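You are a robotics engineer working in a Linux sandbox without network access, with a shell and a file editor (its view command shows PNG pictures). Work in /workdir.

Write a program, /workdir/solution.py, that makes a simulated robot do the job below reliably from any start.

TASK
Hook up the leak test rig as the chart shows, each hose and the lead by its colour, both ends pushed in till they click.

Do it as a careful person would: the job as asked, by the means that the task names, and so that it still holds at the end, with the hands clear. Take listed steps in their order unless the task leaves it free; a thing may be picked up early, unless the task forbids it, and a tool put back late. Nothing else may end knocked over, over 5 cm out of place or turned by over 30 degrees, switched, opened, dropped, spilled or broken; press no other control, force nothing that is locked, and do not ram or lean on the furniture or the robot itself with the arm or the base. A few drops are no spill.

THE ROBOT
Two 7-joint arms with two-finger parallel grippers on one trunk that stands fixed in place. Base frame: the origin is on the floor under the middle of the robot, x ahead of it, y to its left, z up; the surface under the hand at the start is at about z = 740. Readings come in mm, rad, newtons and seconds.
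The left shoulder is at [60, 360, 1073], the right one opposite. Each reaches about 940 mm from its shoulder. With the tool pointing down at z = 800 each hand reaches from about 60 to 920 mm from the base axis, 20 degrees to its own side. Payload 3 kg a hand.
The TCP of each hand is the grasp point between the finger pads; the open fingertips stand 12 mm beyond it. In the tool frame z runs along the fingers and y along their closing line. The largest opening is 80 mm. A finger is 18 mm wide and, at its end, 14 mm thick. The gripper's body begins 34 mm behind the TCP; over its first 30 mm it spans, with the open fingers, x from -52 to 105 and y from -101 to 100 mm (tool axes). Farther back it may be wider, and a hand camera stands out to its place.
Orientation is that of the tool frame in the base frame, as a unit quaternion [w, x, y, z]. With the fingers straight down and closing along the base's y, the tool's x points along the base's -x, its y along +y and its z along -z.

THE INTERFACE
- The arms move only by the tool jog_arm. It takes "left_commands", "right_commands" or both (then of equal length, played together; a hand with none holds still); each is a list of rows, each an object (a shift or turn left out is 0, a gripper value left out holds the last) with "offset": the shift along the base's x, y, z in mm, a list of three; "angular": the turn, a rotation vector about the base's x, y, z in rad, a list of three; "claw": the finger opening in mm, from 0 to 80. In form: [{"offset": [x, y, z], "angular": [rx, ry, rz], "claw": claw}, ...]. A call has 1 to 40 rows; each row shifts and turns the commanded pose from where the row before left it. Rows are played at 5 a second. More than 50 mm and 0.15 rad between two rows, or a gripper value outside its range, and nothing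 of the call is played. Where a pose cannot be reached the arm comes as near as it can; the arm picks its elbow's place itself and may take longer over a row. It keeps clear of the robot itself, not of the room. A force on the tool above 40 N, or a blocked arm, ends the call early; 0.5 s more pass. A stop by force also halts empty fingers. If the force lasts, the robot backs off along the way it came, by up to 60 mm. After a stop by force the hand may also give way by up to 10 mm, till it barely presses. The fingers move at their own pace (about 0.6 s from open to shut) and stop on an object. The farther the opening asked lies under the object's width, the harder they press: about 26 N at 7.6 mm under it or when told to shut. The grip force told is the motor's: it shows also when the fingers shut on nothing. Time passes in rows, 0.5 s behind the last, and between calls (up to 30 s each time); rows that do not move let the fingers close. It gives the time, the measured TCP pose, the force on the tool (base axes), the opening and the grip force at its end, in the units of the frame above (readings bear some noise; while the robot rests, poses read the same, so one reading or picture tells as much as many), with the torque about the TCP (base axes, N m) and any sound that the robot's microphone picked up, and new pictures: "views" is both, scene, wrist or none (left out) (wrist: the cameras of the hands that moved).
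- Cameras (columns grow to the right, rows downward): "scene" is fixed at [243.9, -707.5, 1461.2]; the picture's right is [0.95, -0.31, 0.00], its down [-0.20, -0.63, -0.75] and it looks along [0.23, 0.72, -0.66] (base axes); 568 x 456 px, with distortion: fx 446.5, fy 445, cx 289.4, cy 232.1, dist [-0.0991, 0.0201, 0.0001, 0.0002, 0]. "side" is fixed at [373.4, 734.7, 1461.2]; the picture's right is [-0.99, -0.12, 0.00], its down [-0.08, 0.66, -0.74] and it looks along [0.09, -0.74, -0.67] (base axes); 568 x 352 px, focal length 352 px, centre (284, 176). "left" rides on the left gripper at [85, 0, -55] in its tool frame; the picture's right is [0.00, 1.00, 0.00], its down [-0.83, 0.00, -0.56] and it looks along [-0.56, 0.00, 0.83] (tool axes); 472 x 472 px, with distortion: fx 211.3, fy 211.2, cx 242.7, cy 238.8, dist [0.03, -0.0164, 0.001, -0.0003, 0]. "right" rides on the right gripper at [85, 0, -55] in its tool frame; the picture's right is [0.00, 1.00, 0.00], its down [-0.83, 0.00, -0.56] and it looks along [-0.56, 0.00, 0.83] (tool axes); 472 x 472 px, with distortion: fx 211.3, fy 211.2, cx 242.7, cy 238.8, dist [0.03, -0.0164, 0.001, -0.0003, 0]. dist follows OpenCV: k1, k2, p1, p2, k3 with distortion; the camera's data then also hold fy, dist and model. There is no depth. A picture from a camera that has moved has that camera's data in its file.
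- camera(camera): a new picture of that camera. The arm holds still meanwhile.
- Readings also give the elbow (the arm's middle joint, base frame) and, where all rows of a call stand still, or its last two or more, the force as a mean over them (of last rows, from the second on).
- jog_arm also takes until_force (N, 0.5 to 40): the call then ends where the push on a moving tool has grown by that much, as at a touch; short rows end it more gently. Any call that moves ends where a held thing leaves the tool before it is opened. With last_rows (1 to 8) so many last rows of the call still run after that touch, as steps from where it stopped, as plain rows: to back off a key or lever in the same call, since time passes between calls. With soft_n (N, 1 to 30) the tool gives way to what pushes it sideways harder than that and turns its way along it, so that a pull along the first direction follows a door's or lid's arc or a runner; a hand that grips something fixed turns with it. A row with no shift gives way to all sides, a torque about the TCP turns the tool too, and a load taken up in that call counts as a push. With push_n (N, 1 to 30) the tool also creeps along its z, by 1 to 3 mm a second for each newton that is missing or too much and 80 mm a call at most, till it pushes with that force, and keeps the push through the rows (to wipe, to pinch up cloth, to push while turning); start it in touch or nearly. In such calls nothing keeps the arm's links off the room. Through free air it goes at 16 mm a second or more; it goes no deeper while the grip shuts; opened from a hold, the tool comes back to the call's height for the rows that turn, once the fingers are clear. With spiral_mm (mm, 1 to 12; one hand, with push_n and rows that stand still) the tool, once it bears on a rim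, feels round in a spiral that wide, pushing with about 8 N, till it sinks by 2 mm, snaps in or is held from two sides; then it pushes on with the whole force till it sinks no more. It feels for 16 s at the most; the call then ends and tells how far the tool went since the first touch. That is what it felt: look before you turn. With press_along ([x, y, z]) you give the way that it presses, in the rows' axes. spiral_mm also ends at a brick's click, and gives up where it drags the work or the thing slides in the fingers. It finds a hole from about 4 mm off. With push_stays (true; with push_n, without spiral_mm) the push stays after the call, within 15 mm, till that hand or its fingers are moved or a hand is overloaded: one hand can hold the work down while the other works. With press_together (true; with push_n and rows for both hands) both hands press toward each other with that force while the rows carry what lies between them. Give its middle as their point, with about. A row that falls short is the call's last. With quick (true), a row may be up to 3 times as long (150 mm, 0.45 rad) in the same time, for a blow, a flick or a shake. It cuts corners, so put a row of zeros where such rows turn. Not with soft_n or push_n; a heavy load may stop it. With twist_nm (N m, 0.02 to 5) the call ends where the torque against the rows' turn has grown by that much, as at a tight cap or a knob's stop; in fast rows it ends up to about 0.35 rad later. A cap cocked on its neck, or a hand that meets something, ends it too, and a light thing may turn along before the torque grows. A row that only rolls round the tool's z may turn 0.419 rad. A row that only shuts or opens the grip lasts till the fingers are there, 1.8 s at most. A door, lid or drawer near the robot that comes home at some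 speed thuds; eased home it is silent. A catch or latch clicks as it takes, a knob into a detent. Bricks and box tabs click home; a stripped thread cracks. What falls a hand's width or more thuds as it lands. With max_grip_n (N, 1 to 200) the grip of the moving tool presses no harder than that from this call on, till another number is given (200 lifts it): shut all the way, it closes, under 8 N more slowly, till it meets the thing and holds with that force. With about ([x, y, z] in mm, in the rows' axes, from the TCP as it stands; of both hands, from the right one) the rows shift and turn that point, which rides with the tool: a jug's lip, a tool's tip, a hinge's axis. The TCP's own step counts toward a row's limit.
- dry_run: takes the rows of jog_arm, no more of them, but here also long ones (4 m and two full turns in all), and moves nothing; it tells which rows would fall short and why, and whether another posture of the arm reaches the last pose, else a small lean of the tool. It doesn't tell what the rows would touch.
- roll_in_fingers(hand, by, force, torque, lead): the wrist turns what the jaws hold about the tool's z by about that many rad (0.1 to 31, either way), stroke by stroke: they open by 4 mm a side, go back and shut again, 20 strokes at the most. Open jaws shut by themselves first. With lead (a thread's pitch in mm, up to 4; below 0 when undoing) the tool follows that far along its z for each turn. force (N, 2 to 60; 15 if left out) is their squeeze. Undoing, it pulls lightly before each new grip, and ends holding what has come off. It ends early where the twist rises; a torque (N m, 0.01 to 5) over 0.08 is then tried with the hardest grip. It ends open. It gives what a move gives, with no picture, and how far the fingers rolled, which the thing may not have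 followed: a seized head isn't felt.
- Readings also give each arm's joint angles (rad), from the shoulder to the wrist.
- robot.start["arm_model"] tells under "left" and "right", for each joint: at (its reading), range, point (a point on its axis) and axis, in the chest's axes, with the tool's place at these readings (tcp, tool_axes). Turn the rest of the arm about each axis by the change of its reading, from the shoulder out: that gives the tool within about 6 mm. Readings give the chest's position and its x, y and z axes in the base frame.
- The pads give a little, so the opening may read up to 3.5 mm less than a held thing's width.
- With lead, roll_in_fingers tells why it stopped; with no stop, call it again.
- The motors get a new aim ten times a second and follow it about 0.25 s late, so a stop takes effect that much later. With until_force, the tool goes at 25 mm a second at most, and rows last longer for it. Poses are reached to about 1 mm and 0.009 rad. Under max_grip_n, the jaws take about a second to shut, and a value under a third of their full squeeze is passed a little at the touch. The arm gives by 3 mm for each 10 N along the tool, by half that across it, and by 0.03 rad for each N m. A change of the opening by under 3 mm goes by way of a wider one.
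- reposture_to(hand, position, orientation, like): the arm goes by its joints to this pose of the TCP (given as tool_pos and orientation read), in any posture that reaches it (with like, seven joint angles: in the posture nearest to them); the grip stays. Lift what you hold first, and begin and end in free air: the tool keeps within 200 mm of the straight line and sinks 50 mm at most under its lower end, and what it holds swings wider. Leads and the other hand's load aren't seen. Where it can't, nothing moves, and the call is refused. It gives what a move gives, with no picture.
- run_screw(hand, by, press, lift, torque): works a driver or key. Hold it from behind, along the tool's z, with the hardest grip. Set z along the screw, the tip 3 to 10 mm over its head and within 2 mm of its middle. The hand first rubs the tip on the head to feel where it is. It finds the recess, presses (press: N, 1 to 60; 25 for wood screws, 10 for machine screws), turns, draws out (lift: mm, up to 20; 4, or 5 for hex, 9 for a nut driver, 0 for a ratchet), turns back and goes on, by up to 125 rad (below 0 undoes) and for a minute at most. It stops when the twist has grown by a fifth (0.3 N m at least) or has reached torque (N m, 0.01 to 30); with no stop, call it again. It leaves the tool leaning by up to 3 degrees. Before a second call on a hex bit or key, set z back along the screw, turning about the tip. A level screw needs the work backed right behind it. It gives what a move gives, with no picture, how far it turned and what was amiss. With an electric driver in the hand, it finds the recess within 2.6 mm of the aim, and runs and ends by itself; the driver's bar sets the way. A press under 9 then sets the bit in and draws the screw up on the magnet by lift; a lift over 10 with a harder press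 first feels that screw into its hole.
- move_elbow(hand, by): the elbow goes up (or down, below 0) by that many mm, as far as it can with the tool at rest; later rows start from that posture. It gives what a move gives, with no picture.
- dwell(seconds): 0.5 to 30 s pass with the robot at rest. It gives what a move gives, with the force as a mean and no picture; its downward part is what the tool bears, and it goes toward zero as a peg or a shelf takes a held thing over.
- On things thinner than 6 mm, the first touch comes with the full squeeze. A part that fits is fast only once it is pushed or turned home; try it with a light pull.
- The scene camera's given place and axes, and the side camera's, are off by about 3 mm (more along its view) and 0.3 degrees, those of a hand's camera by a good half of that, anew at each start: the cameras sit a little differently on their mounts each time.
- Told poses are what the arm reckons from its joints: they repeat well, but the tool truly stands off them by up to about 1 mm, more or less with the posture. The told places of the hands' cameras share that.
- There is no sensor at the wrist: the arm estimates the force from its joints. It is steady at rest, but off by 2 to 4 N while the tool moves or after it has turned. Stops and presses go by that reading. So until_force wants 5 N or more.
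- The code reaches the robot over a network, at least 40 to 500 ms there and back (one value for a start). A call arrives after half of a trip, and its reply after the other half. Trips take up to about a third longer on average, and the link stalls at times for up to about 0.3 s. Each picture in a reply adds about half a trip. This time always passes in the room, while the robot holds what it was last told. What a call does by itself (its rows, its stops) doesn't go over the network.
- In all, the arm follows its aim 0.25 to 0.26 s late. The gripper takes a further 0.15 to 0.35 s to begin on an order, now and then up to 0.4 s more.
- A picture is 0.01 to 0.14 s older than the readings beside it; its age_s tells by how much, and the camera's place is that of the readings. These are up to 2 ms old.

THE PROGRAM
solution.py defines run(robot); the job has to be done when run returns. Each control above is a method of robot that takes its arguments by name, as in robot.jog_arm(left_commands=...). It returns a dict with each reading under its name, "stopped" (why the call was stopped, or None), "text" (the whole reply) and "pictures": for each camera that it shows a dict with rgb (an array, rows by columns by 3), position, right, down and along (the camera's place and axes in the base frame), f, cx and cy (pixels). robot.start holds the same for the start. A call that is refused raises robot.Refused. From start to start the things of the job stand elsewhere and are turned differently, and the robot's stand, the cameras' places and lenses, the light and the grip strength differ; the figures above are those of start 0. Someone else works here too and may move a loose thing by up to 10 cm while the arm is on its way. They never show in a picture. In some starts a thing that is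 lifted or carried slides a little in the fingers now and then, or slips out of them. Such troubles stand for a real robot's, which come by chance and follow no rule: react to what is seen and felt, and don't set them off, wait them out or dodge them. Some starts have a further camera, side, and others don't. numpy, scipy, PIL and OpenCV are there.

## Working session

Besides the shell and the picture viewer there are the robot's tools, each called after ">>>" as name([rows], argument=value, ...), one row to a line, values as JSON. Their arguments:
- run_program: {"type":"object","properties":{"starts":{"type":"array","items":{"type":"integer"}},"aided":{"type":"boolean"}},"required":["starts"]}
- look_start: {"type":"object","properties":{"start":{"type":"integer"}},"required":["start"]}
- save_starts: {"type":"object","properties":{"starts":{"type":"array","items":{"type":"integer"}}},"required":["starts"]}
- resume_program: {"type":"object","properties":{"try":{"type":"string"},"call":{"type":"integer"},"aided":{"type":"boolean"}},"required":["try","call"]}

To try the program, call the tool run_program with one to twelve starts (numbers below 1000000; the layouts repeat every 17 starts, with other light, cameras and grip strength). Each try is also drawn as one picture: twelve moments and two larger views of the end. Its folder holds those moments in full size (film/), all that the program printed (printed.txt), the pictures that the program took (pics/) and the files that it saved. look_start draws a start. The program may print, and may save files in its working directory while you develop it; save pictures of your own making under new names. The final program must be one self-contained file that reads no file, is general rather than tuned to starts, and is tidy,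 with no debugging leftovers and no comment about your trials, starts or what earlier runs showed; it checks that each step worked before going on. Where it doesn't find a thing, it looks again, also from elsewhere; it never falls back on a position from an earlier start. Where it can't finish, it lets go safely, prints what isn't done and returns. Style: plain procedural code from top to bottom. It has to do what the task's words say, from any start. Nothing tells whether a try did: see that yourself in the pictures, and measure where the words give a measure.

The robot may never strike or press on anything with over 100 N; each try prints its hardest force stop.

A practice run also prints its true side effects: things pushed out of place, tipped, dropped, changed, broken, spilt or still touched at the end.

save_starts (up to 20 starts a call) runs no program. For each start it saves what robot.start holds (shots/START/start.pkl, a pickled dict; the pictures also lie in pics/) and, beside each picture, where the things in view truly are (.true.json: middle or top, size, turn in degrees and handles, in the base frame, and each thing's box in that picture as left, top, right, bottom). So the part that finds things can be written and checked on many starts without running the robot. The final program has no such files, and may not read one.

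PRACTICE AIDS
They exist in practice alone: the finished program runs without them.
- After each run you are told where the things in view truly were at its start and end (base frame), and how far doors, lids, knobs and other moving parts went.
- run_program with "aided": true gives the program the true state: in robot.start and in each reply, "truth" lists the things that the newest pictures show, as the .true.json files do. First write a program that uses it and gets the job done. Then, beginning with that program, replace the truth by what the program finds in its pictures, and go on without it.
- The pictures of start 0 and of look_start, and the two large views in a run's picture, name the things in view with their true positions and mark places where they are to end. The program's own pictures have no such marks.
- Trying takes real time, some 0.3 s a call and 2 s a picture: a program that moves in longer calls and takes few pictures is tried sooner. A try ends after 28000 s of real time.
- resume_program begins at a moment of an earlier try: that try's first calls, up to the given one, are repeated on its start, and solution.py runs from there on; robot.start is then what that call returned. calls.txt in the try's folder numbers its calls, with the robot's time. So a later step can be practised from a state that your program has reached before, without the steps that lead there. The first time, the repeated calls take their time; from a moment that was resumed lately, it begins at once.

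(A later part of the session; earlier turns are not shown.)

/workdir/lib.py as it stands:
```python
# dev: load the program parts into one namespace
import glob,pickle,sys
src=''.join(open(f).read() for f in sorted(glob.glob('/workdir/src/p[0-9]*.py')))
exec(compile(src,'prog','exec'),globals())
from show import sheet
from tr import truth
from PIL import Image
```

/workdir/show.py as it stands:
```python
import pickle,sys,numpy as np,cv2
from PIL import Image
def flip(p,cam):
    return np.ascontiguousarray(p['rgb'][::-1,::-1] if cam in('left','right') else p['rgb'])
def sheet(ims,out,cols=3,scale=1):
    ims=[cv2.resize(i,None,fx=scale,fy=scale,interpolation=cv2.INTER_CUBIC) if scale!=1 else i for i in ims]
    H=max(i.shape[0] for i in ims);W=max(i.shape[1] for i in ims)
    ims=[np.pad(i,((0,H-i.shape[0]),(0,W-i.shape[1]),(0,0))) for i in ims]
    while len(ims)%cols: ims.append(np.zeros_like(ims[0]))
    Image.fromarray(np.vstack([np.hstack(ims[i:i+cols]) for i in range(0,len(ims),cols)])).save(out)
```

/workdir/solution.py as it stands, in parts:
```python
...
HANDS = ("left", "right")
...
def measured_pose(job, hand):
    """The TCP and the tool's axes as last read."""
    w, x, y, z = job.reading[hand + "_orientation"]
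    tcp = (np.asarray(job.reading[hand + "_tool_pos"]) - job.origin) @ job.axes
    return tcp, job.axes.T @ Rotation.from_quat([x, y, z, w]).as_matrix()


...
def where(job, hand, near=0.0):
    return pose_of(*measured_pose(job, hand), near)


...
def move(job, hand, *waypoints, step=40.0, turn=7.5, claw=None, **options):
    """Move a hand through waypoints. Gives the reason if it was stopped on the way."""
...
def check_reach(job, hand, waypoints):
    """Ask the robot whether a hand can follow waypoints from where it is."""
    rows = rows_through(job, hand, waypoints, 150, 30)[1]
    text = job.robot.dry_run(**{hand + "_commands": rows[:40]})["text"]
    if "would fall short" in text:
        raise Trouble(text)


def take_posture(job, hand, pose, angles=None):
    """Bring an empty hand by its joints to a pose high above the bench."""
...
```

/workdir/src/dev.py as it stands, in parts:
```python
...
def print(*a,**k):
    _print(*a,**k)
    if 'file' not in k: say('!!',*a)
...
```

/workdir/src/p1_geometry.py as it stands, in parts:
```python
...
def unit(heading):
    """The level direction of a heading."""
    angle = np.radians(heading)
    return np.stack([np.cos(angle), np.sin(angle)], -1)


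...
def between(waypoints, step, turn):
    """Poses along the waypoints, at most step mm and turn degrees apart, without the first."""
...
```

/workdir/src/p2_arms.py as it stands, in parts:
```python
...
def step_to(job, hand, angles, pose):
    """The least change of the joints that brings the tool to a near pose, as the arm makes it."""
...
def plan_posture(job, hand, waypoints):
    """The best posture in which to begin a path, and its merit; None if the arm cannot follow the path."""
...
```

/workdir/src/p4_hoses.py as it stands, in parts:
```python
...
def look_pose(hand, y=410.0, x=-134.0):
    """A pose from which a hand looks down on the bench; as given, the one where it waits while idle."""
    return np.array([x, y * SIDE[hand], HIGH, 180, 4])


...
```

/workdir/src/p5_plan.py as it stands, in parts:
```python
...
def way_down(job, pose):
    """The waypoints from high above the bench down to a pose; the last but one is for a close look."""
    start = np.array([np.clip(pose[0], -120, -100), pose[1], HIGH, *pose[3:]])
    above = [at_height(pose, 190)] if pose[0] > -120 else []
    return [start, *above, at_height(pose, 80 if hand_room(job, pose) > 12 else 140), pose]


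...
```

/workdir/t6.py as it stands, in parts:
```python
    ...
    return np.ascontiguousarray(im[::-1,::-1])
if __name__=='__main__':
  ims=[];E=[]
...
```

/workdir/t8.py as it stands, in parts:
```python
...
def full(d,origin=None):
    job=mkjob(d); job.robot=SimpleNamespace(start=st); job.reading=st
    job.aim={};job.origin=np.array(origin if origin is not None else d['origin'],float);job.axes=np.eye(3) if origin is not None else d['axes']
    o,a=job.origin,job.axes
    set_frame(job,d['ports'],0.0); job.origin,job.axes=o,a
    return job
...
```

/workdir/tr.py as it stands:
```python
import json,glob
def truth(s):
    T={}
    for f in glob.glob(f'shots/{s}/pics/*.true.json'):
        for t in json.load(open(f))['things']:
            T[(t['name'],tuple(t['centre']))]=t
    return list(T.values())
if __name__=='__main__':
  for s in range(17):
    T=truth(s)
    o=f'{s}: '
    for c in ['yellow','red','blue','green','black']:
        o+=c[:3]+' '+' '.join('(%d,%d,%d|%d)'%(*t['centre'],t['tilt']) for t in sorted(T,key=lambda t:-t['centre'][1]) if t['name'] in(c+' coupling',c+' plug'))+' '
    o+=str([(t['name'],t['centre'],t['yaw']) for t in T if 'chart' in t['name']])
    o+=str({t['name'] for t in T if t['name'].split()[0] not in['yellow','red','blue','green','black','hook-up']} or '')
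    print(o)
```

View /workdir/runs/011_start43/film.png

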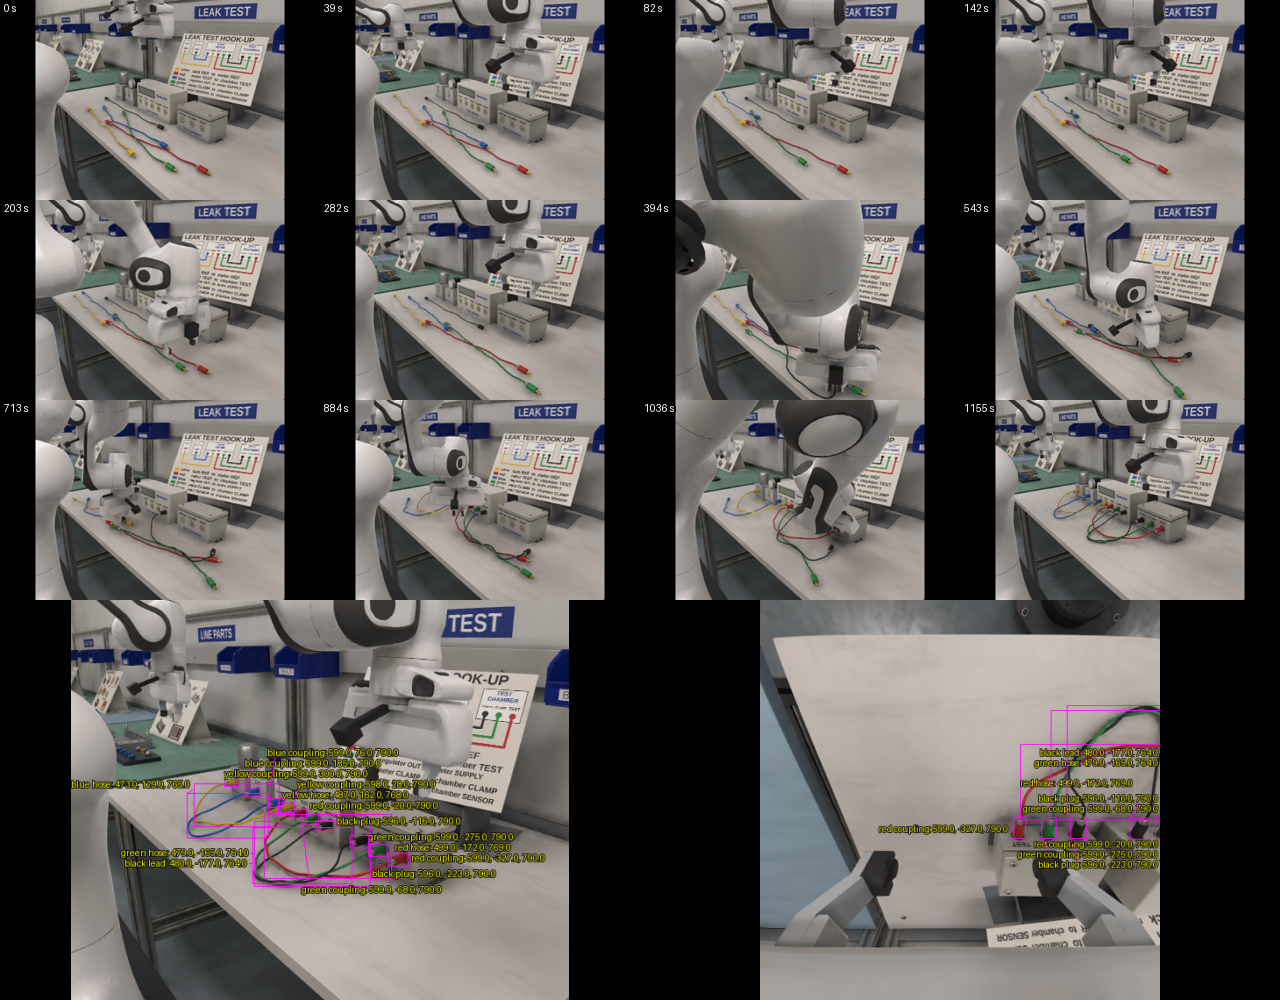

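```bash
cd /workdir
cat > vl.py <<'E'
# python vl.py RUN first last : state diagrams
from lib import *
RGB=dict(yellow=(220,180,0),red=(220,0,0),blue=(0,60,255),green=(0,160,0),black=(0,0,0))
def load(run):
    LOG,PICS=pickle.load(open(glob.glob(f'runs/{run}/log.pkl')[0],'rb'));return LOG,PICS
def pic(PICS,k):
    import copy
    p=copy.copy(PICS[k]);p.rgb=cv2.imdecode(p.rgb,1).astype(np.float32);return p
def drawl(s,n=None,k=3.0):
    im=np.full((int(345/k),int(1320/k),3),255,np.uint8);px=lambda p:(int((660-p[1])/k*8),int((45-p[0])/k*8))
    for lo,hi in s['boxes'][:6]: cv2.rectangle(im,px(lo),px(hi),(190,190,190),-1,8,3)
    b=s['bench']
    if b: cv2.polylines(im,[np.array([px(p) for p in((50,b.left),(b.front,b.left),(b.front,b.right),(50,b.right))])],False,(150,150,150),1,8,3)
    for h in s['hoses'].values():
        for p in h.ports:
            y=s['ports'][p][1];cv2.line(im,px((-28 if p in s['plugged'] else 6,y)),px((14,y)),RGB[h.colour],3,8,3)
        if h.line is None: continue
        cv2.polylines(im,[np.array([px(p) for p in h.line])],False,RGB[h.colour],1,cv2.LINE_AA,3)
        for i,e in enumerate(h.ends):
            if e is not None:
                cv2.line(im,px(e[:2]-10*unit(e[3])),px(e[:2]+10*unit(e[3])),RGB[h.colour],4,cv2.LINE_AA,3)
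                if i==0: cv2.circle(im,px(e),12,(255,255,255),-1,8,3)
    p=s['plan'];t=str(n)
    if p:
        cv2.polylines(im,[np.array([px(q) for q in p.carry])],False,(255,0,255),1,cv2.LINE_AA,3);cv2.circle(im,px(p.pose),40,(255,0,255),1,cv2.LINE_AA,3)
        t+=f' {p.hose.colour[:3]}{p.end} {p.kind[:4]}{p.index}'
    cv2.putText(im,t,(2,11),0,0.4,(0,0,0),1,cv2.LINE_AA);im[-1]=0;im[:,-1]=0
    return im
if __name__=='__main__':
    LOG,PICS=load(sys.argv[1]);a,b=(list(map(int,sys.argv[2:4]))+[0,999])[:2] if len(sys.argv)>3 else (0,999)
    ims=[drawl(s,n) for n,s in enumerate(LOG) if a<=n<=b]
    sheet(ims,'v/a.png',3)
E
cat > vp.py <<'E'
# python vp.py RUN step [offsets..] : pictures round a step (offset -3..-1 survey before it, 0.. taken in it)
from vl import *
LOG,PICS=load(sys.argv[1]);n=LOG[int(sys.argv[2])]['npic']
offs=list(map(int,sys.argv[3:])) or [-3,-2,-1]
sheet([pic(PICS,n+o).rgb.astype(np.uint8)[::-1,::-1].copy() for o in offs],'v/b.png',3)
E
python vl.py 011_start43; grep -v "^  fit\|^  aim" runs/011_start44/log.txt | cut -c1-150 | head -50
```

```text
#0 t=19 yellow1 coupling0 left [-214.0, 256.0, 12.0, 88.0, 0.0] -> [-159.0, 506.0, 44.0, 58.0, 0.0]
  touch 0.2 [0.7, -1.2, -2.1]
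  gap 14.1
!! Looking again: the left hand did not get where it should (out of reach)
  touch 1.1 [3.0, 3.9, 2.5]
#1 t=51 yellow1 coupling0 left [-202.0, 314.0, 12.0, 81.0, 0.0] -> [-119.0, 514.0, 44.0, 81.0, 0.0]
!! Looking again: left hand would fall short: row 3, 4, 5, 6 (row 3: joint 4 at its end (1 is at the shoulder); short by 56.0 mm and 0.0 rad; another 
#2 t=63 yellow1 coupling0 left [-203.0, 314.0, 12.0, 81.0, 0.0] -> [-119.0, 514.0, 44.0, 81.0, 0.0]
!! Looking again: left hand would fall short: row 3, 4, 5, 6 (row 3: joint 4 at its end (1 is at the shoulder); short by 55.0 mm and 0.0 rad; another 
#3 t=75 yellow1 coupling0 left [-203.0, 314.0, 12.0, 81.0, 0.0] -> [-119.0, 514.0, 44.0, 81.0, 0.0]
!! Looking again: left hand would fall short: row 3, 4, 5, 6 (row 3: joint 4 at its end (1 is at the shoulder); short by 56.0 mm and 0.0 rad; another 
#4 t=87 red1 coupling0 right [-164.0, -334.0, 12.0, -85.0, 0.0] -> [-179.0, -484.0, 44.0, -85.0, 0.0]
  touch 0.3 [-1.0, -1.1, 4.8]
  gap 14.3
#5 t=122 blue1 coupling0 left [-147.0, 320.0, 12.0, 88.0, 0.0] -> [-159.0, 545.0, 44.0, 88.0, 0.0]
  touch 0.3 [-0.1, 1.7, -0.6]
  gap 14.3
!! Looking again: the left hand did not get where it should (out of reach)
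#6 t=160 black1 coupling0 right [-135.0, -192.0, 12.0, -110.0, 0.0] -> [-179.0, -567.0, 44.0, -70.0, 0.0]
  touch 0.4 [1.4, -1.8, 1.5]
  gap 14.1
#7 t=195 green1 rake11 left [-40.0, -203.0, 15.0, 0.0, 43.0] -> [-124.0, -203.0, 15.0, 0.0, 43.0]
  touch -0.2 [-1.5, 1.0, 0.4]
  gap 0.0
#8 t=229 green1 coupling0 right [-101.0, -309.0, 15.0, -51.0, 35.0] -> [-121.0, -534.0, 47.0, -51.0, 35.0]
!! Looking again: it found no way there; nothing moved
#9 t=237 green1 coupling0 right [-102.0, -309.0, 15.0, -51.0, 35.0] -> [-121.0, -534.0, 47.0, -51.0, 35.0]
!! Looking again: it found no way there; nothing moved
#10 t=246 green1 coupling0 right [-102.0, -309.0, 15.0, -51.0, 35.0] -> [-121.0, -534.0, 47.0, -51.0, 35.0]
!! Looking again: it found no way there; nothing moved
#11 t=255 green0 pinch15 right [-76.0, 19.0, 12.0, -155.0, 0.0] -> [-199.0, 94.0, 44.0, -155.0, 0.0]
  touch 0.6 [-0.5, 1.1, -1.0]
  gap 4.2
#12 t=292 green0 coupling0 left [-67.0, 157.0, 15.0, 18.0, 35.0] -> [-102.0, 157.0, 47.0, 18.0, 35.0]
  touch -0.1 [-1.0, -1.6, 0.7]
  gap 14.3
#13 t=324 black0 plug0 right [-139.0, -90.0, 15.0, 71.0, 35.0] -> [-66.0, -103.0, 58.0, 0.0, 35.0]
!! Looking again: it found no way there; nothing moved
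#14 t=333 black0 plug0 right [-140.0, -90.0, 15.0, 70.0, 35.0] -> [-66.0, -103.0, 58.0, 0.0, 35.0]
!! Looking again: it found no way there; nothing moved
#15 t=342 black0 plug0 right [-140.0, -90.0, 15.0, 71.0, 35.0] -> [-66.0, -103.0, 58.0, 0.0, 35.0]
!! Looking again: it found no way there; nothing moved
#16 t=350 black0 plug0 right [-140.0, -90.0, 15.0, 71.0, 35.0] -> [-66.0, -103.0, 58.0, 0.0, 35.0]
!! Looking again: it found no way there; nothing moved
#17 t=359 black0 plug0 right [-140.0, -90.0, 15.0, 71.0, 35.0] -> [-66.0, -103.0, 58.0, 0.0, 35.0]
!! Looking again: it found no way there; nothing moved
#18 t=368 black0 plug0 right [-140.0, -90.0, 15.0, 71.0, 35.0] -> [-66.0, -103.0, 58.0, 0.0, 35.0]
!! Looking again: it found no way there; nothing moved
#19 t=377 black0 plug0 right [-140.0, -90.0, 15.0, 71.0, 35.0] -> [-66.0, -103.0, 58.0, 0.0, 35.0]
!! Looking again: it found no way there; nothing moved
```

View /workdir/v/a.png

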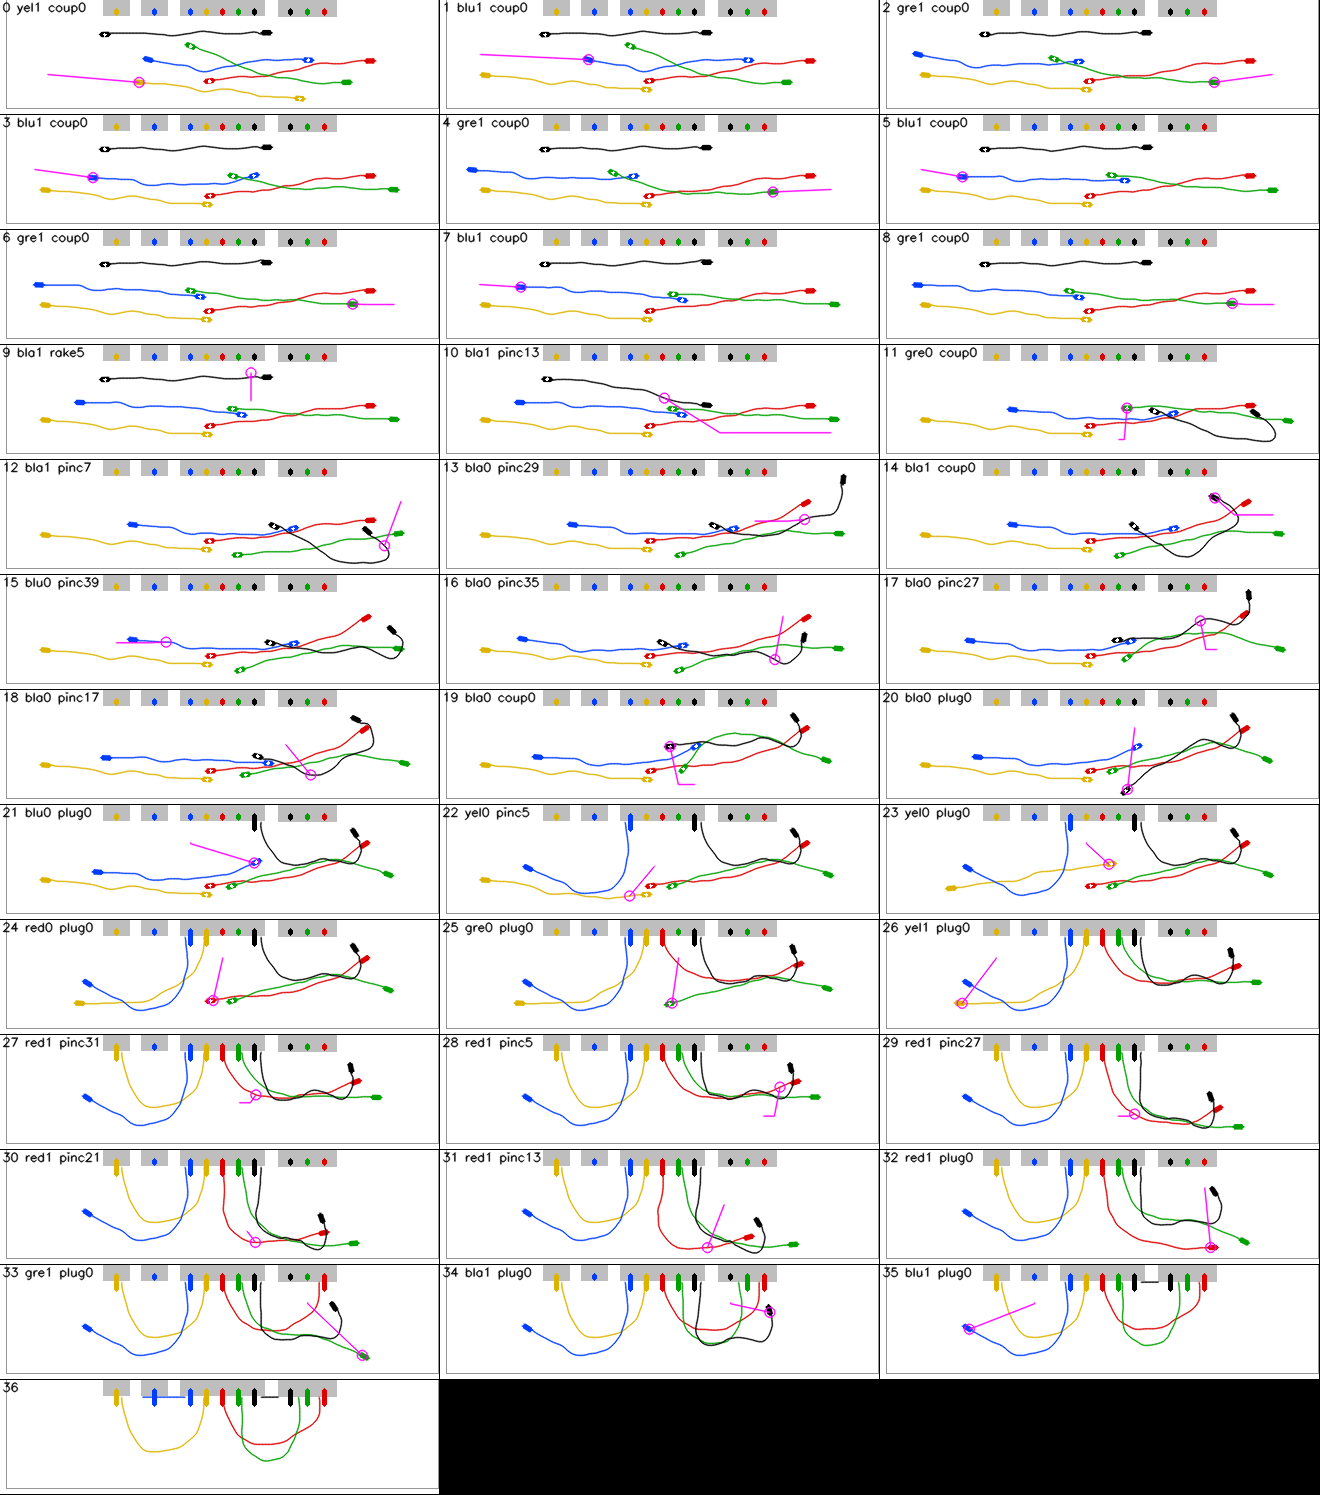

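```bash
cd /workdir && python vl.py 011_start46; grep -v "^  fit\|^  aim\|^  port\|^  home\|^  seated\|^  touch [-0]\|^  gap 1[46]" runs/011_start46/log.txt | cut -c1-130
```

```text
#0 t=21 red1 coupling0 left [-233.0, -258.0, 12.0, 86.0, 0.0] -> [-242.0, -283.0, 44.0, 66.0, 0.0]
#1 t=62 red1 coupling0 right [-242.0, -278.0, 15.0, -111.0, 35.0] -> [-161.0, -478.0, 47.0, -91.0, 35.0]
#2 t=95 blue1 pinch5 left [-172.0, 241.0, 12.0, 93.0, 0.0] -> [-162.0, 516.0, 44.0, 93.0, 0.0]
  gap 3.4
!! Looking again: the left hand did not get where it should (out of reach)
#3 t=134 black1 rake31 left [-34.0, 175.0, 15.0, -180.0, -24.0] -> [-121.0, 175.0, 15.0, -180.0, -24.0]
  gap 0.0
#4 t=166 black1 pinch27 right [-109.0, 143.0, 12.0, -49.0, 0.0] -> [-162.0, -357.0, 44.0, -49.0, 0.0]
  gap 2.7
!! Looking again: the right hand did not get where it should (out of reach)
#5 t=212 blue1 pinch5 left [-175.0, 267.0, 12.0, -85.0, 0.0] -> [-142.0, 492.0, 44.0, -85.0, 0.0]
  gap 3.4
#6 t=248 black1 pinch19 right [-96.0, -363.0, 12.0, -166.0, 0.0] -> [-182.0, -588.0, 44.0, -166.0, 0.0]
  gap 2.3
#7 t=280 black1 pinch9 right [-109.0, -536.0, 12.0, 59.0, 0.0] -> [-82.0, -536.0, 44.0, 59.0, 0.0]
  gap 2.7
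#8 t=311 green0 rake13 right [-36.0, -122.0, 15.0, -180.0, -24.0] -> [-150.0, -122.0, 15.0, -180.0, -24.0]
  gap 0.0
!! Looking again: the right hand did not get where it should (out of reach)
#9 t=345 green0 coupling0 left [-124.0, 3.0, 12.0, 72.0, 0.0] -> [-122.0, 28.0, 44.0, 72.0, 0.0]
#10 t=377 black0 pinch11 right [-204.0, -445.0, 12.0, -112.0, 0.0] -> [-242.0, -495.0, 44.0, -92.0, 0.0]
!! Looking again: right hand would fall short: row 3 (row 3: joint 4 at its end (1 is at the shoulder); short by 54.0 mm and 0.0 r
#11 t=390 black0 pinch11 right [-203.0, -445.0, 12.0, -112.0, 0.0] -> [-242.0, -495.0, 44.0, -92.0, 0.0]
!! Looking again: right hand would fall short: row 3 (row 3: joint 4 at its end (1 is at the shoulder); short by 54.0 mm and 0.0 r
#12 t=402 black0 pinch11 right [-203.0, -444.0, 12.0, -112.0, 0.0] -> [-242.0, -494.0, 44.0, -92.0, 0.0]
!! Looking again: right hand would fall short: row 3 (row 3: joint 4 at its end (1 is at the shoulder); short by 54.0 mm and 0.0 r
#13 t=415 black0 pinch11 right [-203.0, -445.0, 12.0, -112.0, 0.0] -> [-242.0, -495.0, 44.0, -92.0, 0.0]
!! Looking again: right hand would fall short: row 3 (row 3: joint 4 at its end (1 is at the shoulder); short by 54.0 mm and 0.0 r
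#14 t=427 black0 pinch11 right [-203.0, -443.0, 12.0, -111.0, 0.0] -> [-222.0, -468.0, 44.0, -91.0, 0.0]
!! Looking again: right hand would fall short: row 3 (row 3: joint 4 at its end (1 is at the shoulder); short by 54.0 mm and 0.0 r
#15 t=440 black0 pinch11 right [-204.0, -445.0, 12.0, -112.0, 0.0] -> [-242.0, -495.0, 44.0, -92.0, 0.0]
!! Looking again: right hand would fall short: row 3 (row 3: joint 4 at its end (1 is at the shoulder); short by 54.0 mm and 0.0 r
#16 t=453 black0 pinch11 right [-203.0, -445.0, 12.0, 68.0, 0.0] -> [-122.0, -420.0, 44.0, 58.0, 0.0]
  gap 2.7
  jog {} at [-121.8, -420.2, 27.3, 58.5, -0.1] F [0.8, -0.5, 1.0] None stopped in row 1 (right hand): the force on the tool passed
#17 t=487 black0 pinch21 right [-199.0, -504.0, 12.0, 74.0, 0.0] -> [-182.0, -529.0, 44.0, 74.0, 0.0]
  gap 2.3
#18 t=518 black0 pinch21 right [-196.0, -528.0, 12.0, 85.0, 0.0] -> [-242.0, -553.0, 44.0, 85.0, 0.0]
  gap 2.7
#19 t=550 blue0 plug0 right [-167.0, 67.0, 15.0, -94.0, 35.0] -> [-66.0, 88.0, 58.0, 0.0, 35.0]
  jog {'until_force': 16} at [-16.9, 87.7, 58.3, 0.3, 34.7] F [-11.1, 0.4, 2.2] snap 
#20 t=597 green0 plug0 left [-128.0, 24.0, 15.0, 79.0, 35.0] -> [-66.0, -56.0, 58.0, 0.0, 35.0]
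  jog {'until_force': 16} at [-18.1, -55.4, 58.8, 0.0, 34.7] F [-2.7, -0.8, -2.9] snap stopped in row 16 (left hand): the force on
#21 t=637 yellow0 plug0 right [-229.0, -25.0, 15.0, -95.0, 35.0] -> [-66.0, 39.0, 58.0, 0.0, 35.0]
  jog {'until_force': 16} at [-17.4, 40.2, 58.7, 0.2, 34.6] F [-10.6, 0.2, 0.5] snap 
#22 t=679 red0 plug0 left [-188.0, -7.0, 15.0, 91.0, 35.0] -> [-66.0, -8.0, 58.0, 0.0, 35.0]
  jog {'until_force': 16} at [-18.9, -7.7, 58.6, 0.1, 34.4] F [0.4, 2.5, 0.5] snap stopped in row 16 (left hand): the force on the
#23 t=721 red1 coupling0 right [-177.0, -407.0, 15.0, 118.0, 35.0] -> [-221.0, -332.0, 47.0, 118.0, 35.0]
#24 t=752 red1 pinch17 left [-243.0, -169.0, 12.0, -104.0, 0.0] -> [-142.0, -194.0, 44.0, -104.0, 0.0]
  gap 3.8
#25 t=798 red1 pinch7 left [-230.0, -276.0, 12.0, -78.0, 0.0] -> [-222.0, -251.0, 44.0, -108.0, 0.0]
  gap 3.8
#26 t=842 red1 coupling0 left [-237.0, -323.0, 15.0, -84.0, 35.0] -> [-202.0, -273.0, 47.0, -94.0, 35.0]
#27 t=887 red1 coupling0 left [-209.0, -278.0, 15.0, -63.0, 35.0] -> [-223.0, -253.0, 47.0, -83.0, 35.0]
#28 t=930 red1 coupling0 left [-229.0, -259.0, 12.0, -64.0, 0.0] -> [-202.0, -209.0, 44.0, -84.0, 0.0]
#29 t=975 red1 coupling0 right [-206.0, -212.0, 15.0, 129.0, 35.0] -> [-120.0, -362.0, 47.0, 79.0, 35.0]
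#30 t=1009 green1 plug0 right [-116.0, -432.0, 15.0, -71.0, 35.0] -> [-66.0, -262.0, 58.0, 0.0, 35.0]
  jog {'until_force': 16} at [-17.7, -262.0, 58.6, -0.3, 34.7] F [-10.4, -2.6, -2.0] snap 
#31 t=1051 black1 coupling0 right [-52.0, -478.0, 12.0, 30.0, 0.0] -> [-62.0, -553.0, 44.0, 30.0, 0.0]
#32 t=1087 black1 plug0 right [-68.0, -554.0, 15.0, 14.0, 35.0] -> [-66.0, -210.0, 58.0, 0.0, 35.0]
  jog {'until_force': 16} at [-17.5, -210.3, 57.5, -0.0, 34.6] F [-12.5, -2.7, -0.2] snap 
#33 t=1130 blue1 plug0 left [-159.0, 469.0, 15.0, 78.0, 35.0] -> [-66.0, 198.0, 58.0, 0.0, 35.0]
  jog {'until_force': 16} at [-20.0, 197.9, 58.5, -0.1, 34.7] F [-1.0, 2.0, 1.0] snap stopped in row 16 (left hand): the force on 
#34 t=1174 yellow1 plug0 left [-193.0, 413.0, 15.0, 85.0, 43.0] -> [-66.0, 314.0, 58.0, 0.0, 43.0]
  jog {'until_force': 16} at [-20.4, 313.2, 58.5, -0.1, 42.7] F [-1.4, -2.8, -1.2] snap stopped in row 16 (left hand): the force o
#35 t=1215 None
#36 t=1223 None
#37 t=1232 None
!! steps 38 origin [507.2, -63.3, 740.0] [250.6, 134.6, 24.7, -23.9, -71.6, -119.7, -167.3, -273.6, -325.4, -377.1]
!! Not plugged in: the red hose's outer end, the black hose's inner end
```

View /workdir/v/a.png

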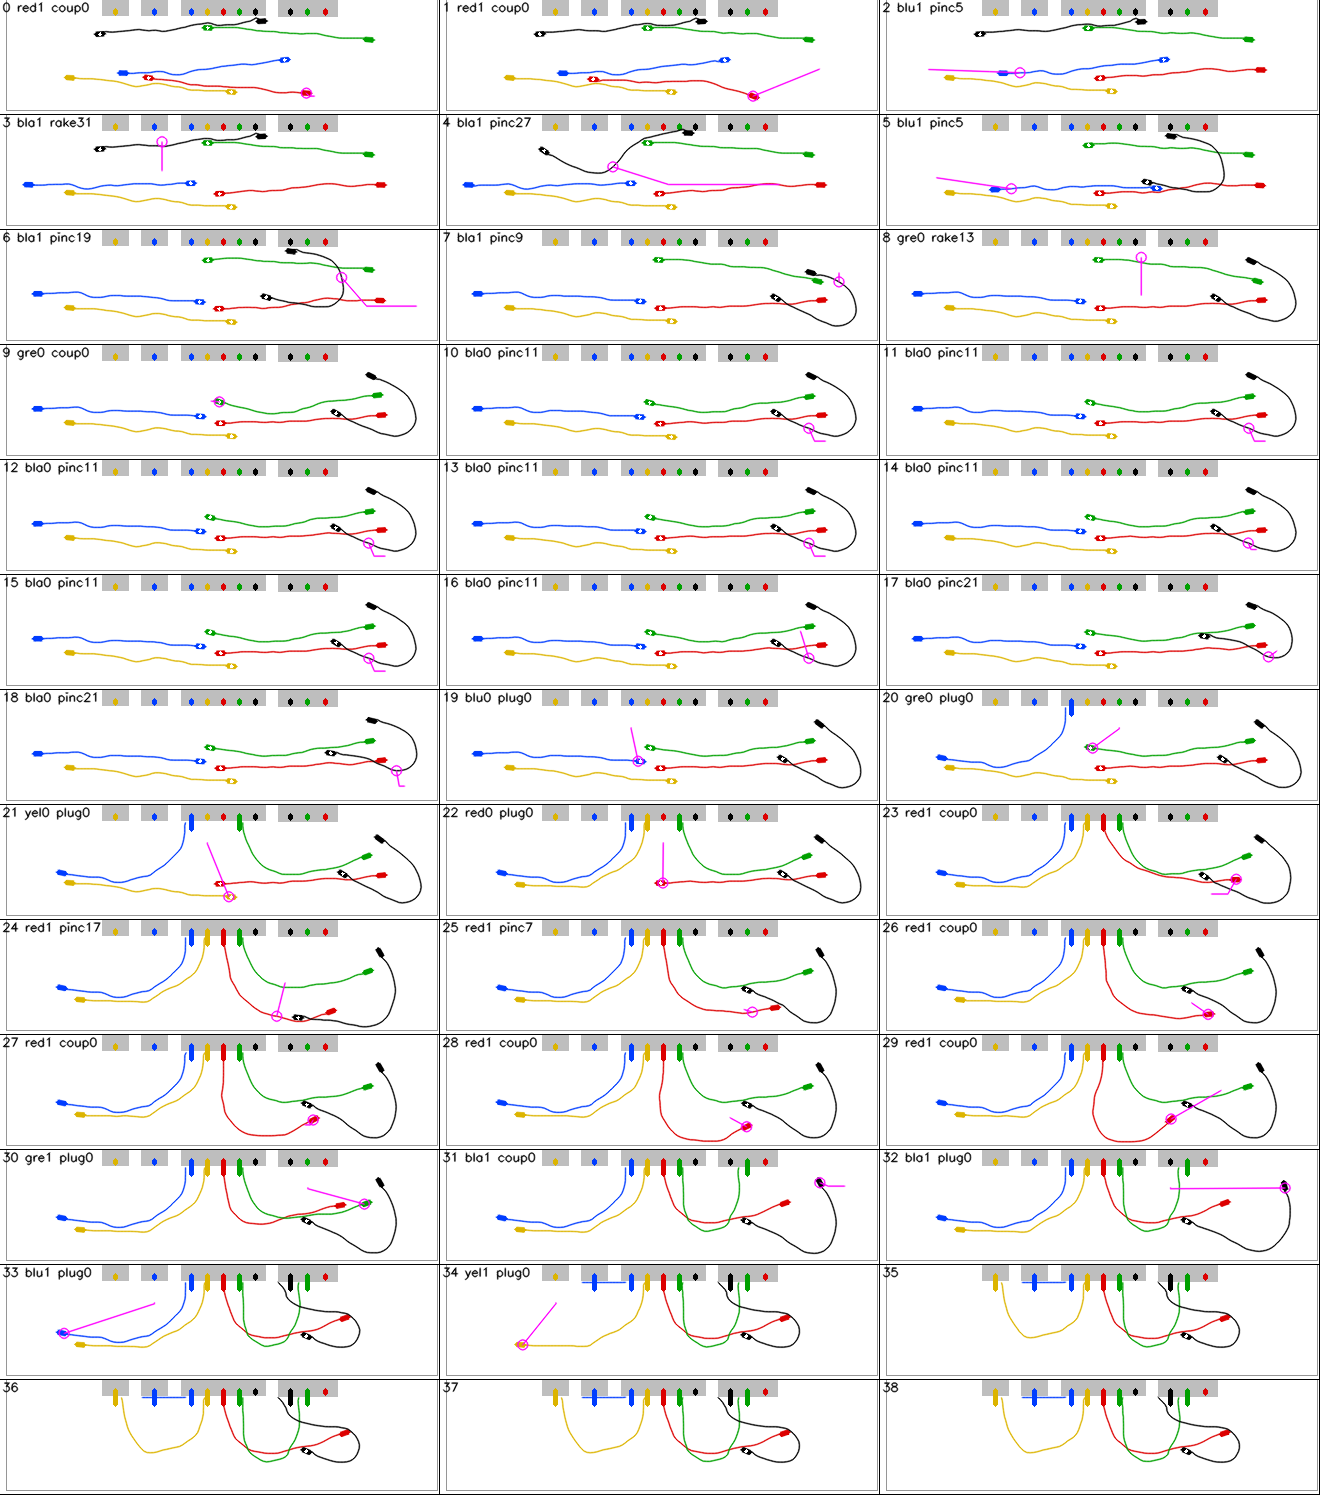

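```bash
cd /workdir && cat t8.py | head -30; cat > t12.py <<'E'
from vl import *
import copy
START=pickle.load(open('shots/0/start.pkl','rb'))
def job_of(s,start=START):
    job=SimpleNamespace(robot=SimpleNamespace(start=start),reading=start,origin=s['origin'],axes=s['axes'],ports=s['ports'],boxes=s['boxes'],bench=s['bench'],hoses=copy.deepcopy(s['hoses']),plugged=set(s['plugged']))
    return job
def track(job,hand,q,way):
    q=q[None];Q=[q[0]]
    for p in between(way,15,4):
        q=step_to(job,hand,step_to(job,hand,q,p),p);Q.append(q[0])
    return np.array(Q)
if __name__=='__main__':
    np.set_printoptions(precision=2,suppress=True,linewidth=150)
    print(np.array(START['arm_model']['right']['range']).T)
    for run,n in(('011_start46',10),('011_start44',1),('011_start44',0),('011_start44',8),('011_start44',13)):
        LOG,PICS=load(run);s=LOG[n];job=job_of(s);p=s['plan']
        Q=track(job,p.hand,p.angles,[*way_down(job,p.pose),*p.carry])
        print(run,n,p.hand,'look',plan_posture(job,p.hand,[look_pose(p.hand)])[0],plan_posture(job,p.hand,[look_pose(p.hand,640)])[0]);print(Q[::4]);print(Q.max(0),Q.min(0))
E
python t12.py
```

```text
from t6 import *
st=pickle.load(open('shots/0/start.pkl','rb'))
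print(st['arm_model']['right']['range'][6])
def full(d,origin=None):
    job=mkjob(d); job.robot=SimpleNamespace(start=st); job.reading=st
    job.aim={};job.origin=np.array(origin if origin is not None else d['origin'],float);job.axes=np.eye(3) if origin is not None else d['axes']
    o,a=job.origin,job.axes
    set_frame(job,d['ports'],0.0); job.origin,job.axes=o,a
    return job
if __name__=='__main__':
  for origin in ((509,87,740),(709,-113,740)):
    job=full(D[27],origin)
    for head,lean in ((90,35),(90,0),(-90,0),(-90,35),(180,-25),(0,40)):
        o=f'{origin[0]} h{head} l{lean}: '
        t=time.time()
        for X in (-250,-150,-40):
            for Y in range(550,-351,-100):
                ok=plan_posture(job,'left',[(-120,Y,240,head,lean),(X,Y,110,head,lean),(X,Y,14,head,lean)]) is not None
                w=job.origin+[X,Y,14]-210*tool_axes([0,0,0,head,lean])[:,2]-[60,360,1073]
                o+='%3d%s'%(np.linalg.norm(w)/10,'+' if ok else '.')
            o+=' |'
        print(o,round((time.time()-t)/30,2))
[[-2.86 -1.73 -2.86  0.1  -2.86 -0.58 -3.65]
 [ 2.86  1.73  2.86  3.04  2.86  3.12  2.08]]
011_start46 10 right look [ 0.86 -1.21 -1.15  2.72 -1.02  1.46  0.47] [-0.36 -0.11 -0.46  2.43 -0.13  0.86 -0.72]
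[[ 0.81 -1.2  -1.19  2.69 -1.08  1.39 -0.8 ]
 [ 0.73 -1.21 -1.31  2.79 -1.2   1.32 -0.8 ]
 [ 0.66 -1.2  -1.46  2.88 -1.36  1.24 -0.81]
 [ 0.62 -1.17 -1.65  2.93 -1.55  1.16 -0.8 ]
 [ 0.72 -1.16 -1.88  2.89 -1.76  1.1  -0.74]
 [ 0.74 -1.16 -1.91  2.88 -1.78  1.09 -0.73]
 [ 0.52 -1.09 -1.87  2.95 -1.76  1.04 -0.99]
 [ 0.51 -1.07 -1.86  2.89 -1.72  1.02 -1.31]]
[ 0.81 -1.07 -1.19  2.95 -1.08  1.39 -0.71] [ 0.51 -1.21 -1.99  2.69 -1.86  1.02 -1.31]
011_start44 1 left look [ 0.07 -0.56  0.13  2.85  0.1   0.92  0.11] [ 0.79 -1.19 -1.2   2.65 -1.05  1.47  0.34]
[[ 1.63 -1.05 -1.17  2.69 -0.99  1.27 -0.53]
 [ 1.63 -1.02 -1.27  2.79 -1.1   1.15 -0.47]
 [ 1.66 -0.96 -1.42  2.87 -1.24  1.03 -0.39]
 [ 1.77 -0.89 -1.62  2.91 -1.43  0.9  -0.26]
 [ 1.97 -0.89 -1.9   2.85 -1.66  0.83 -0.13]
 [ 2.   -0.9  -1.93  2.84 -1.68  0.82 -0.11]
 [ 1.81 -0.84 -1.88  2.87 -1.63  0.79 -0.28]
 [ 1.64 -0.8  -1.89  2.86 -1.61  0.75 -0.48]
 [ 1.52 -0.78 -1.91  2.82 -1.57  0.72 -0.68]
 [ 1.43 -0.78 -1.93  2.75 -1.51  0.72 -0.86]]
[ 2.07 -0.78 -1.17  2.91 -0.99  1.27 -0.07] [ 1.43 -1.05 -2.03  2.69 -1.77  0.72 -0.86]
011_start44 0 left look [ 0.07 -0.56  0.13  2.85  0.1   0.92  0.11] [ 0.79 -1.19 -1.2   2.65 -1.05  1.47  0.34]
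[[ 1.96 -1.26 -1.26  2.58 -1.15  1.46 -0.19]
 [ 1.94 -1.26 -1.37  2.69 -1.25  1.38 -0.12]
 [ 1.95 -1.25 -1.5   2.77 -1.39  1.3  -0.04]
 [ 2.   -1.23 -1.67  2.82 -1.55  1.22  0.06]
 [ 2.1  -1.24 -1.87  2.79 -1.74  1.16  0.12]
 [ 2.11 -1.24 -1.89  2.78 -1.75  1.15  0.13]
 [ 1.92 -1.18 -1.86  2.85 -1.73  1.12 -0.09]
 [ 1.7  -1.12 -1.86  2.9  -1.74  1.06 -0.38]
 [ 1.49 -1.05 -1.86  2.91 -1.73  1.   -0.7 ]
 [ 1.32 -1.   -1.86  2.9  -1.7   0.95 -1.01]]
[ 2.15 -0.98 -1.26  2.91 -1.15  1.46  0.15] [ 1.22 -1.26 -1.97  2.58 -1.82  0.92 -1.24]
011_start44 8 right look [ 0.81 -1.17 -1.2   2.65 -1.04  1.45  0.34] [-0.46  0.01 -0.41  2.3  -0.06  0.88 -0.84]
[[ 0.99 -1.14 -1.04  2.95 -1.59  1.37 -1.28]
 [ 1.04 -1.05 -1.22  2.96 -1.76  1.3  -1.17]
 [ 1.17 -0.95 -1.45  2.94 -1.95  1.23 -1.03]
 [ 1.36 -0.92 -1.72  2.89 -2.13  1.22 -0.9 ]
 [ 1.54 -0.96 -1.96  2.83 -2.29  1.24 -0.8 ]
 [ 1.48 -0.93 -1.87  2.85 -2.23  1.23 -0.83]
 [ 1.3  -0.87 -1.9   2.86 -2.33  1.1  -0.91]
 [ 1.17 -0.83 -1.93  2.82 -2.4   0.96 -1.  ]
 [ 1.1  -0.81 -1.98  2.74 -2.43  0.84 -1.09]
 [ 1.07 -0.82 -2.03  2.63 -2.44  0.73 -1.18]]
[ 1.58 -0.81 -1.04  2.96 -1.59  1.37 -0.78] [ 0.99 -1.14 -2.05  2.6  -2.44  0.7  -1.28]
011_start44 13 right look [ 0.81 -1.17 -1.2   2.65 -1.04  1.45  0.34] [-0.46  0.01 -0.41  2.3  -0.06  0.88 -0.84]
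[[ 1.27 -1.11 -1.35  2.94 -1.07  0.57 -3.45]
 [ 1.38 -0.94 -1.59  2.94 -1.28  0.34 -3.38]
 [ 1.67 -0.8  -1.94  2.84 -1.71  0.13 -3.06]
 [ 1.77 -1.04 -2.14  2.74 -2.07  0.26 -2.88]
 [ 1.82 -1.21 -2.27  2.65 -2.24  0.33 -2.86]
 [ 1.77 -1.03 -2.13  2.74 -2.07  0.26 -2.88]
 [ 1.68 -0.99 -1.99  2.8  -2.04  0.32 -2.72]
 [ 1.65 -1.07 -1.9   2.81 -2.13  0.55 -2.4 ]
 [ 1.67 -1.11 -1.83  2.81 -2.12  0.74 -2.13]
 [ 1.73 -1.13 -1.77  2.79 -2.05  0.91 -1.89]
 [ 1.8  -1.15 -1.73  2.74 -1.94  1.05 -1.67]
 [ 1.87 -1.15 -1.85  2.75 -2.28  1.08 -1.41]]
[ 1.89 -0.8  -1.35  2.95 -1.07  1.1  -1.34] [ 1.27 -1.21 -2.27  2.65 -2.4   0.13 -3.45]
```

```bash
cd /workdir && ls runs/011_start44 | head; head -c 2500 runs/011_start44/calls.txt; python - <<'E'
import pickle,numpy as np
s=pickle.load(open('/workdir/shots/0/start.pkl','rb'))
m=s['arm_model']['left']
for k,v in m.items(): print(k,np.round(v,3).tolist())
E
```

```text
calls.txt
film
film.png
log.pkl
log.txt
pics
printed.txt
solution.py
1 1.6 s jog_arm
2 1.7 s camera
3 3.8 s jog_arm
4 4.0 s camera
5 9.5 s reposture_to
6 12.2 s jog_arm
7 12.3 s camera
8 15.3 s reposture_to
9 15.4 s camera
10 18.7 s reposture_to
11 18.8 s camera
12 19.1 s camera
13 23.2 s reposture_to
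14 23.4 s dry_run
15 26.2 s jog_arm
16 26.3 s camera
17 27.9 s jog_arm
18 29.4 s jog_arm
19 31.6 s jog_arm
20 32.4 s jog_arm
21 33.6 s jog_arm
22 35.6 s jog_arm
23 36.4 s jog_arm
24 39.1 s jog_arm
25 40.1 s jog_arm
26 41.1 s jog_arm
27 45.8 s reposture_to
28 47.4 s jog_arm
29 47.5 s camera
30 50.8 s reposture_to
31 50.9 s camera
32 51.2 s camera
33 56.1 s reposture_to
34 56.3 s dry_run
35 59.4 s reposture_to
36 59.5 s camera
37 62.7 s reposture_to
38 62.9 s camera
39 63.2 s camera
40 68.9 s reposture_to
41 69.0 s dry_run
42 72.1 s reposture_to
43 72.2 s camera
44 75.4 s reposture_to
45 75.6 s camera
46 75.8 s camera
47 80.5 s reposture_to
48 80.7 s dry_run
49 83.9 s reposture_to
50 84.0 s camera
51 87.2 s reposture_to
52 87.3 s camera
53 87.6 s camera
54 92.2 s reposture_to
55 92.4 s dry_run
56 95.4 s jog_arm
57 95.5 s camera
58 97.9 s jog_arm
59 100.3 s jog_arm
60 102.6 s jog_arm
61 103.5 s jog_arm
62 104.7 s jog_arm
63 107.3 s jog_arm
64 109.6 s jog_arm
65 110.8 s jog_arm
66 113.0 s jog_arm
67 117.2 s reposture_to
68 118.4 s jog_arm
69 118.5 s camera
70 122.2 s reposture_to
71 122.3 s camera
72 122.6 s camera
73 127.1 s reposture_to
74 127.2 s dry_run
75 128.9 s jog_arm
76 129.0 s camera
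77 130.6 s jog_arm
78 132.0 s jog_arm
79 134.4 s jog_arm
80 135.2 s jog_arm
81 136.5 s jog_arm
82 141.2 s jog_arm
83 143.4 s jog_arm
84 144.6 s jog_arm
85 145.7 s jog_arm
86 149.5 s jog_arm
87 155.0 s reposture_to
88 156.8 s jog_arm
89 156.9 s camera
90 160.1 s reposture_to
91 160.2 s camera
92 160.5 s camera
93 163.7 s reposture_to
94 163.8 s dry_run
95 166.7 s jog_arm
96 166.8 s camera
97 168.5 s jog_arm
98 169.9 s jog_arm
99 172.2 s jog_arm
100 173.0 s jog_arm
101 174.1 s jog_arm
102 178.9 s jog_arm
103 181.1 s jog_arm
104 182.3 s jog_arm
105 184.4 s jog_arm
106 189.4 s reposture_to
107 190.8 s jog_arm
108 190.9 s camera
109 194.6 s reposture_to
110 194.7 s camera
111 195.0 s camera
112 198.9 s reposture_to
113 202.8 s reposture_to
114 202.9 s dry_run
115 204.7 s jog_arm
116 204.8 s camera
117 206.8 s jog_arm
118 208.2 s jog_arm
119 210.6 s jog_arm
120 211.5 s jog_arm
121 214.1 s jog_arm
122 216.5 s jog_arm
123 220.9 s reposture_to
124 222.3 s jog_arm
125 222.4 s camera
126 225.6 s reposture_to
127 225.8 s camera
128 228.6 s reposture_to
at [0.156, -0.228, 0.129, 2.255, 0.032, 1.113, 0.267]
range [[-2.862, 2.862], [-1.728, 1.728], [-2.862, 2.862], [0.105, 3.037], [-2.862, 2.862], [-0.576, 3.124], [-3.648, 2.077]]
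point [[60.0, 360.0, 0.0], [60.0, 360.0, 0.0], [-10.7, 371.1, 307.8], [66.4, 348.3, 326.3], [433.1, 245.2, 230.6], [433.1, 245.2, 230.6], [518.0, 222.0, 123.6]]
axis [[0.0, 0.0, -1.0], [0.155, 0.988, 0.0], [0.224, -0.035, -0.974], [0.278, 0.96, 0.029], [-0.865, 0.237, 0.442], [0.264, 0.965, -0.0], [-0.0, 0.0, 1.0]]Traceback (most recent call last):
  File "<stdin>", line 4, in <module>
    return _wrapfunc(a, 'round', decimals=decimals, out=out)
    return _wrapit(obj, method, *args, **kwds)
    result = getattr(arr, method)(*args, **kwds)
numpy._core._exceptions._UFuncOutputCastingError: Cannot cast ufunc 'multiply' output from dtype('float64') to dtype('bool') with casting rule 'same_kind'
```

```bash
cd /workdir && cat > probe1.py <<'E'
def run(robot):
    import pickle
    job = SimpleNamespace(robot=robot, reading=robot.start, origin=np.array([509.3,-111.4,740]), axes=np.eye(3),
                          ports=np.zeros((0, 3)), boxes=[], bench=None, hoses={}, plugged=set(), heard="")
    job.aim = {hand: measured_pose(job, hand) for hand in HANDS}
    out=open('log.txt','w');np.set_printoptions(precision=2,suppress=True,linewidth=150)
    def say(*a): print(*a,file=out);out.flush()
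    J=lambda h:np.array(job.reading[h+'_joint angles'])
    def case(hand,q,way):
        way=np.array(way,float)
        say('CASE',hand,way[0])
        try: take_posture(job,hand,look_pose(hand)); say('look',J(hand)); take_posture(job,hand,way[0],np.array(q))
        except Trouble as t: say('refused',t);return
        say('asked',np.array(q));say('got  ',J(hand))
        try: check_reach(job,hand,way[1:])
        except Trouble as t: say('dry',t)
        m=J(hand)[None]
        for p in between(way,30,7):
            st=move(job,hand,p)
            m=step_to(job,hand,step_to(job,hand,J(hand)[None] if 0 else m,p),p)
            say(np.round(p),'err',np.round(where(job,hand,p[3])-p),J(hand),'dq',J(hand)-m[0],st or '', job.reading['text'][:150] if np.abs(where(job,hand,p[3])-p).max()>4 else '')
    case('left',[1.63,-1.05,-1.17,2.69,-0.99,1.27,-0.53],[(-120,314,240,81,0),(-202,314,80,81,0),(-202,314,50,81,0),(-119,514,50,81,0),(-119,514,230,81,0)])
    case('left',[0.07,-0.56,0.13,2.85,0.1,0.92,0.11],[(-134,410,240,180,4),(-134,471,200,180,0),(-230,471,200,180,0),(-134,471,240,180,0)])
    case('right',[0.99,-1.14,-1.04,2.95,-1.59,1.37,-1.28],[(-101,-309,240,-51,35),(-101,-309,190,-51,35)])
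    case('right',[1.27,-1.11,-1.35,2.94,-1.07,0.57,-3.45],[(-120,-90,240,71,35),(-139,-90,80,71,35)])
E
cat src/p1*.py src/p2*.py src/p4*.py probe1.py > solution.py
```

```text
(no output)
```

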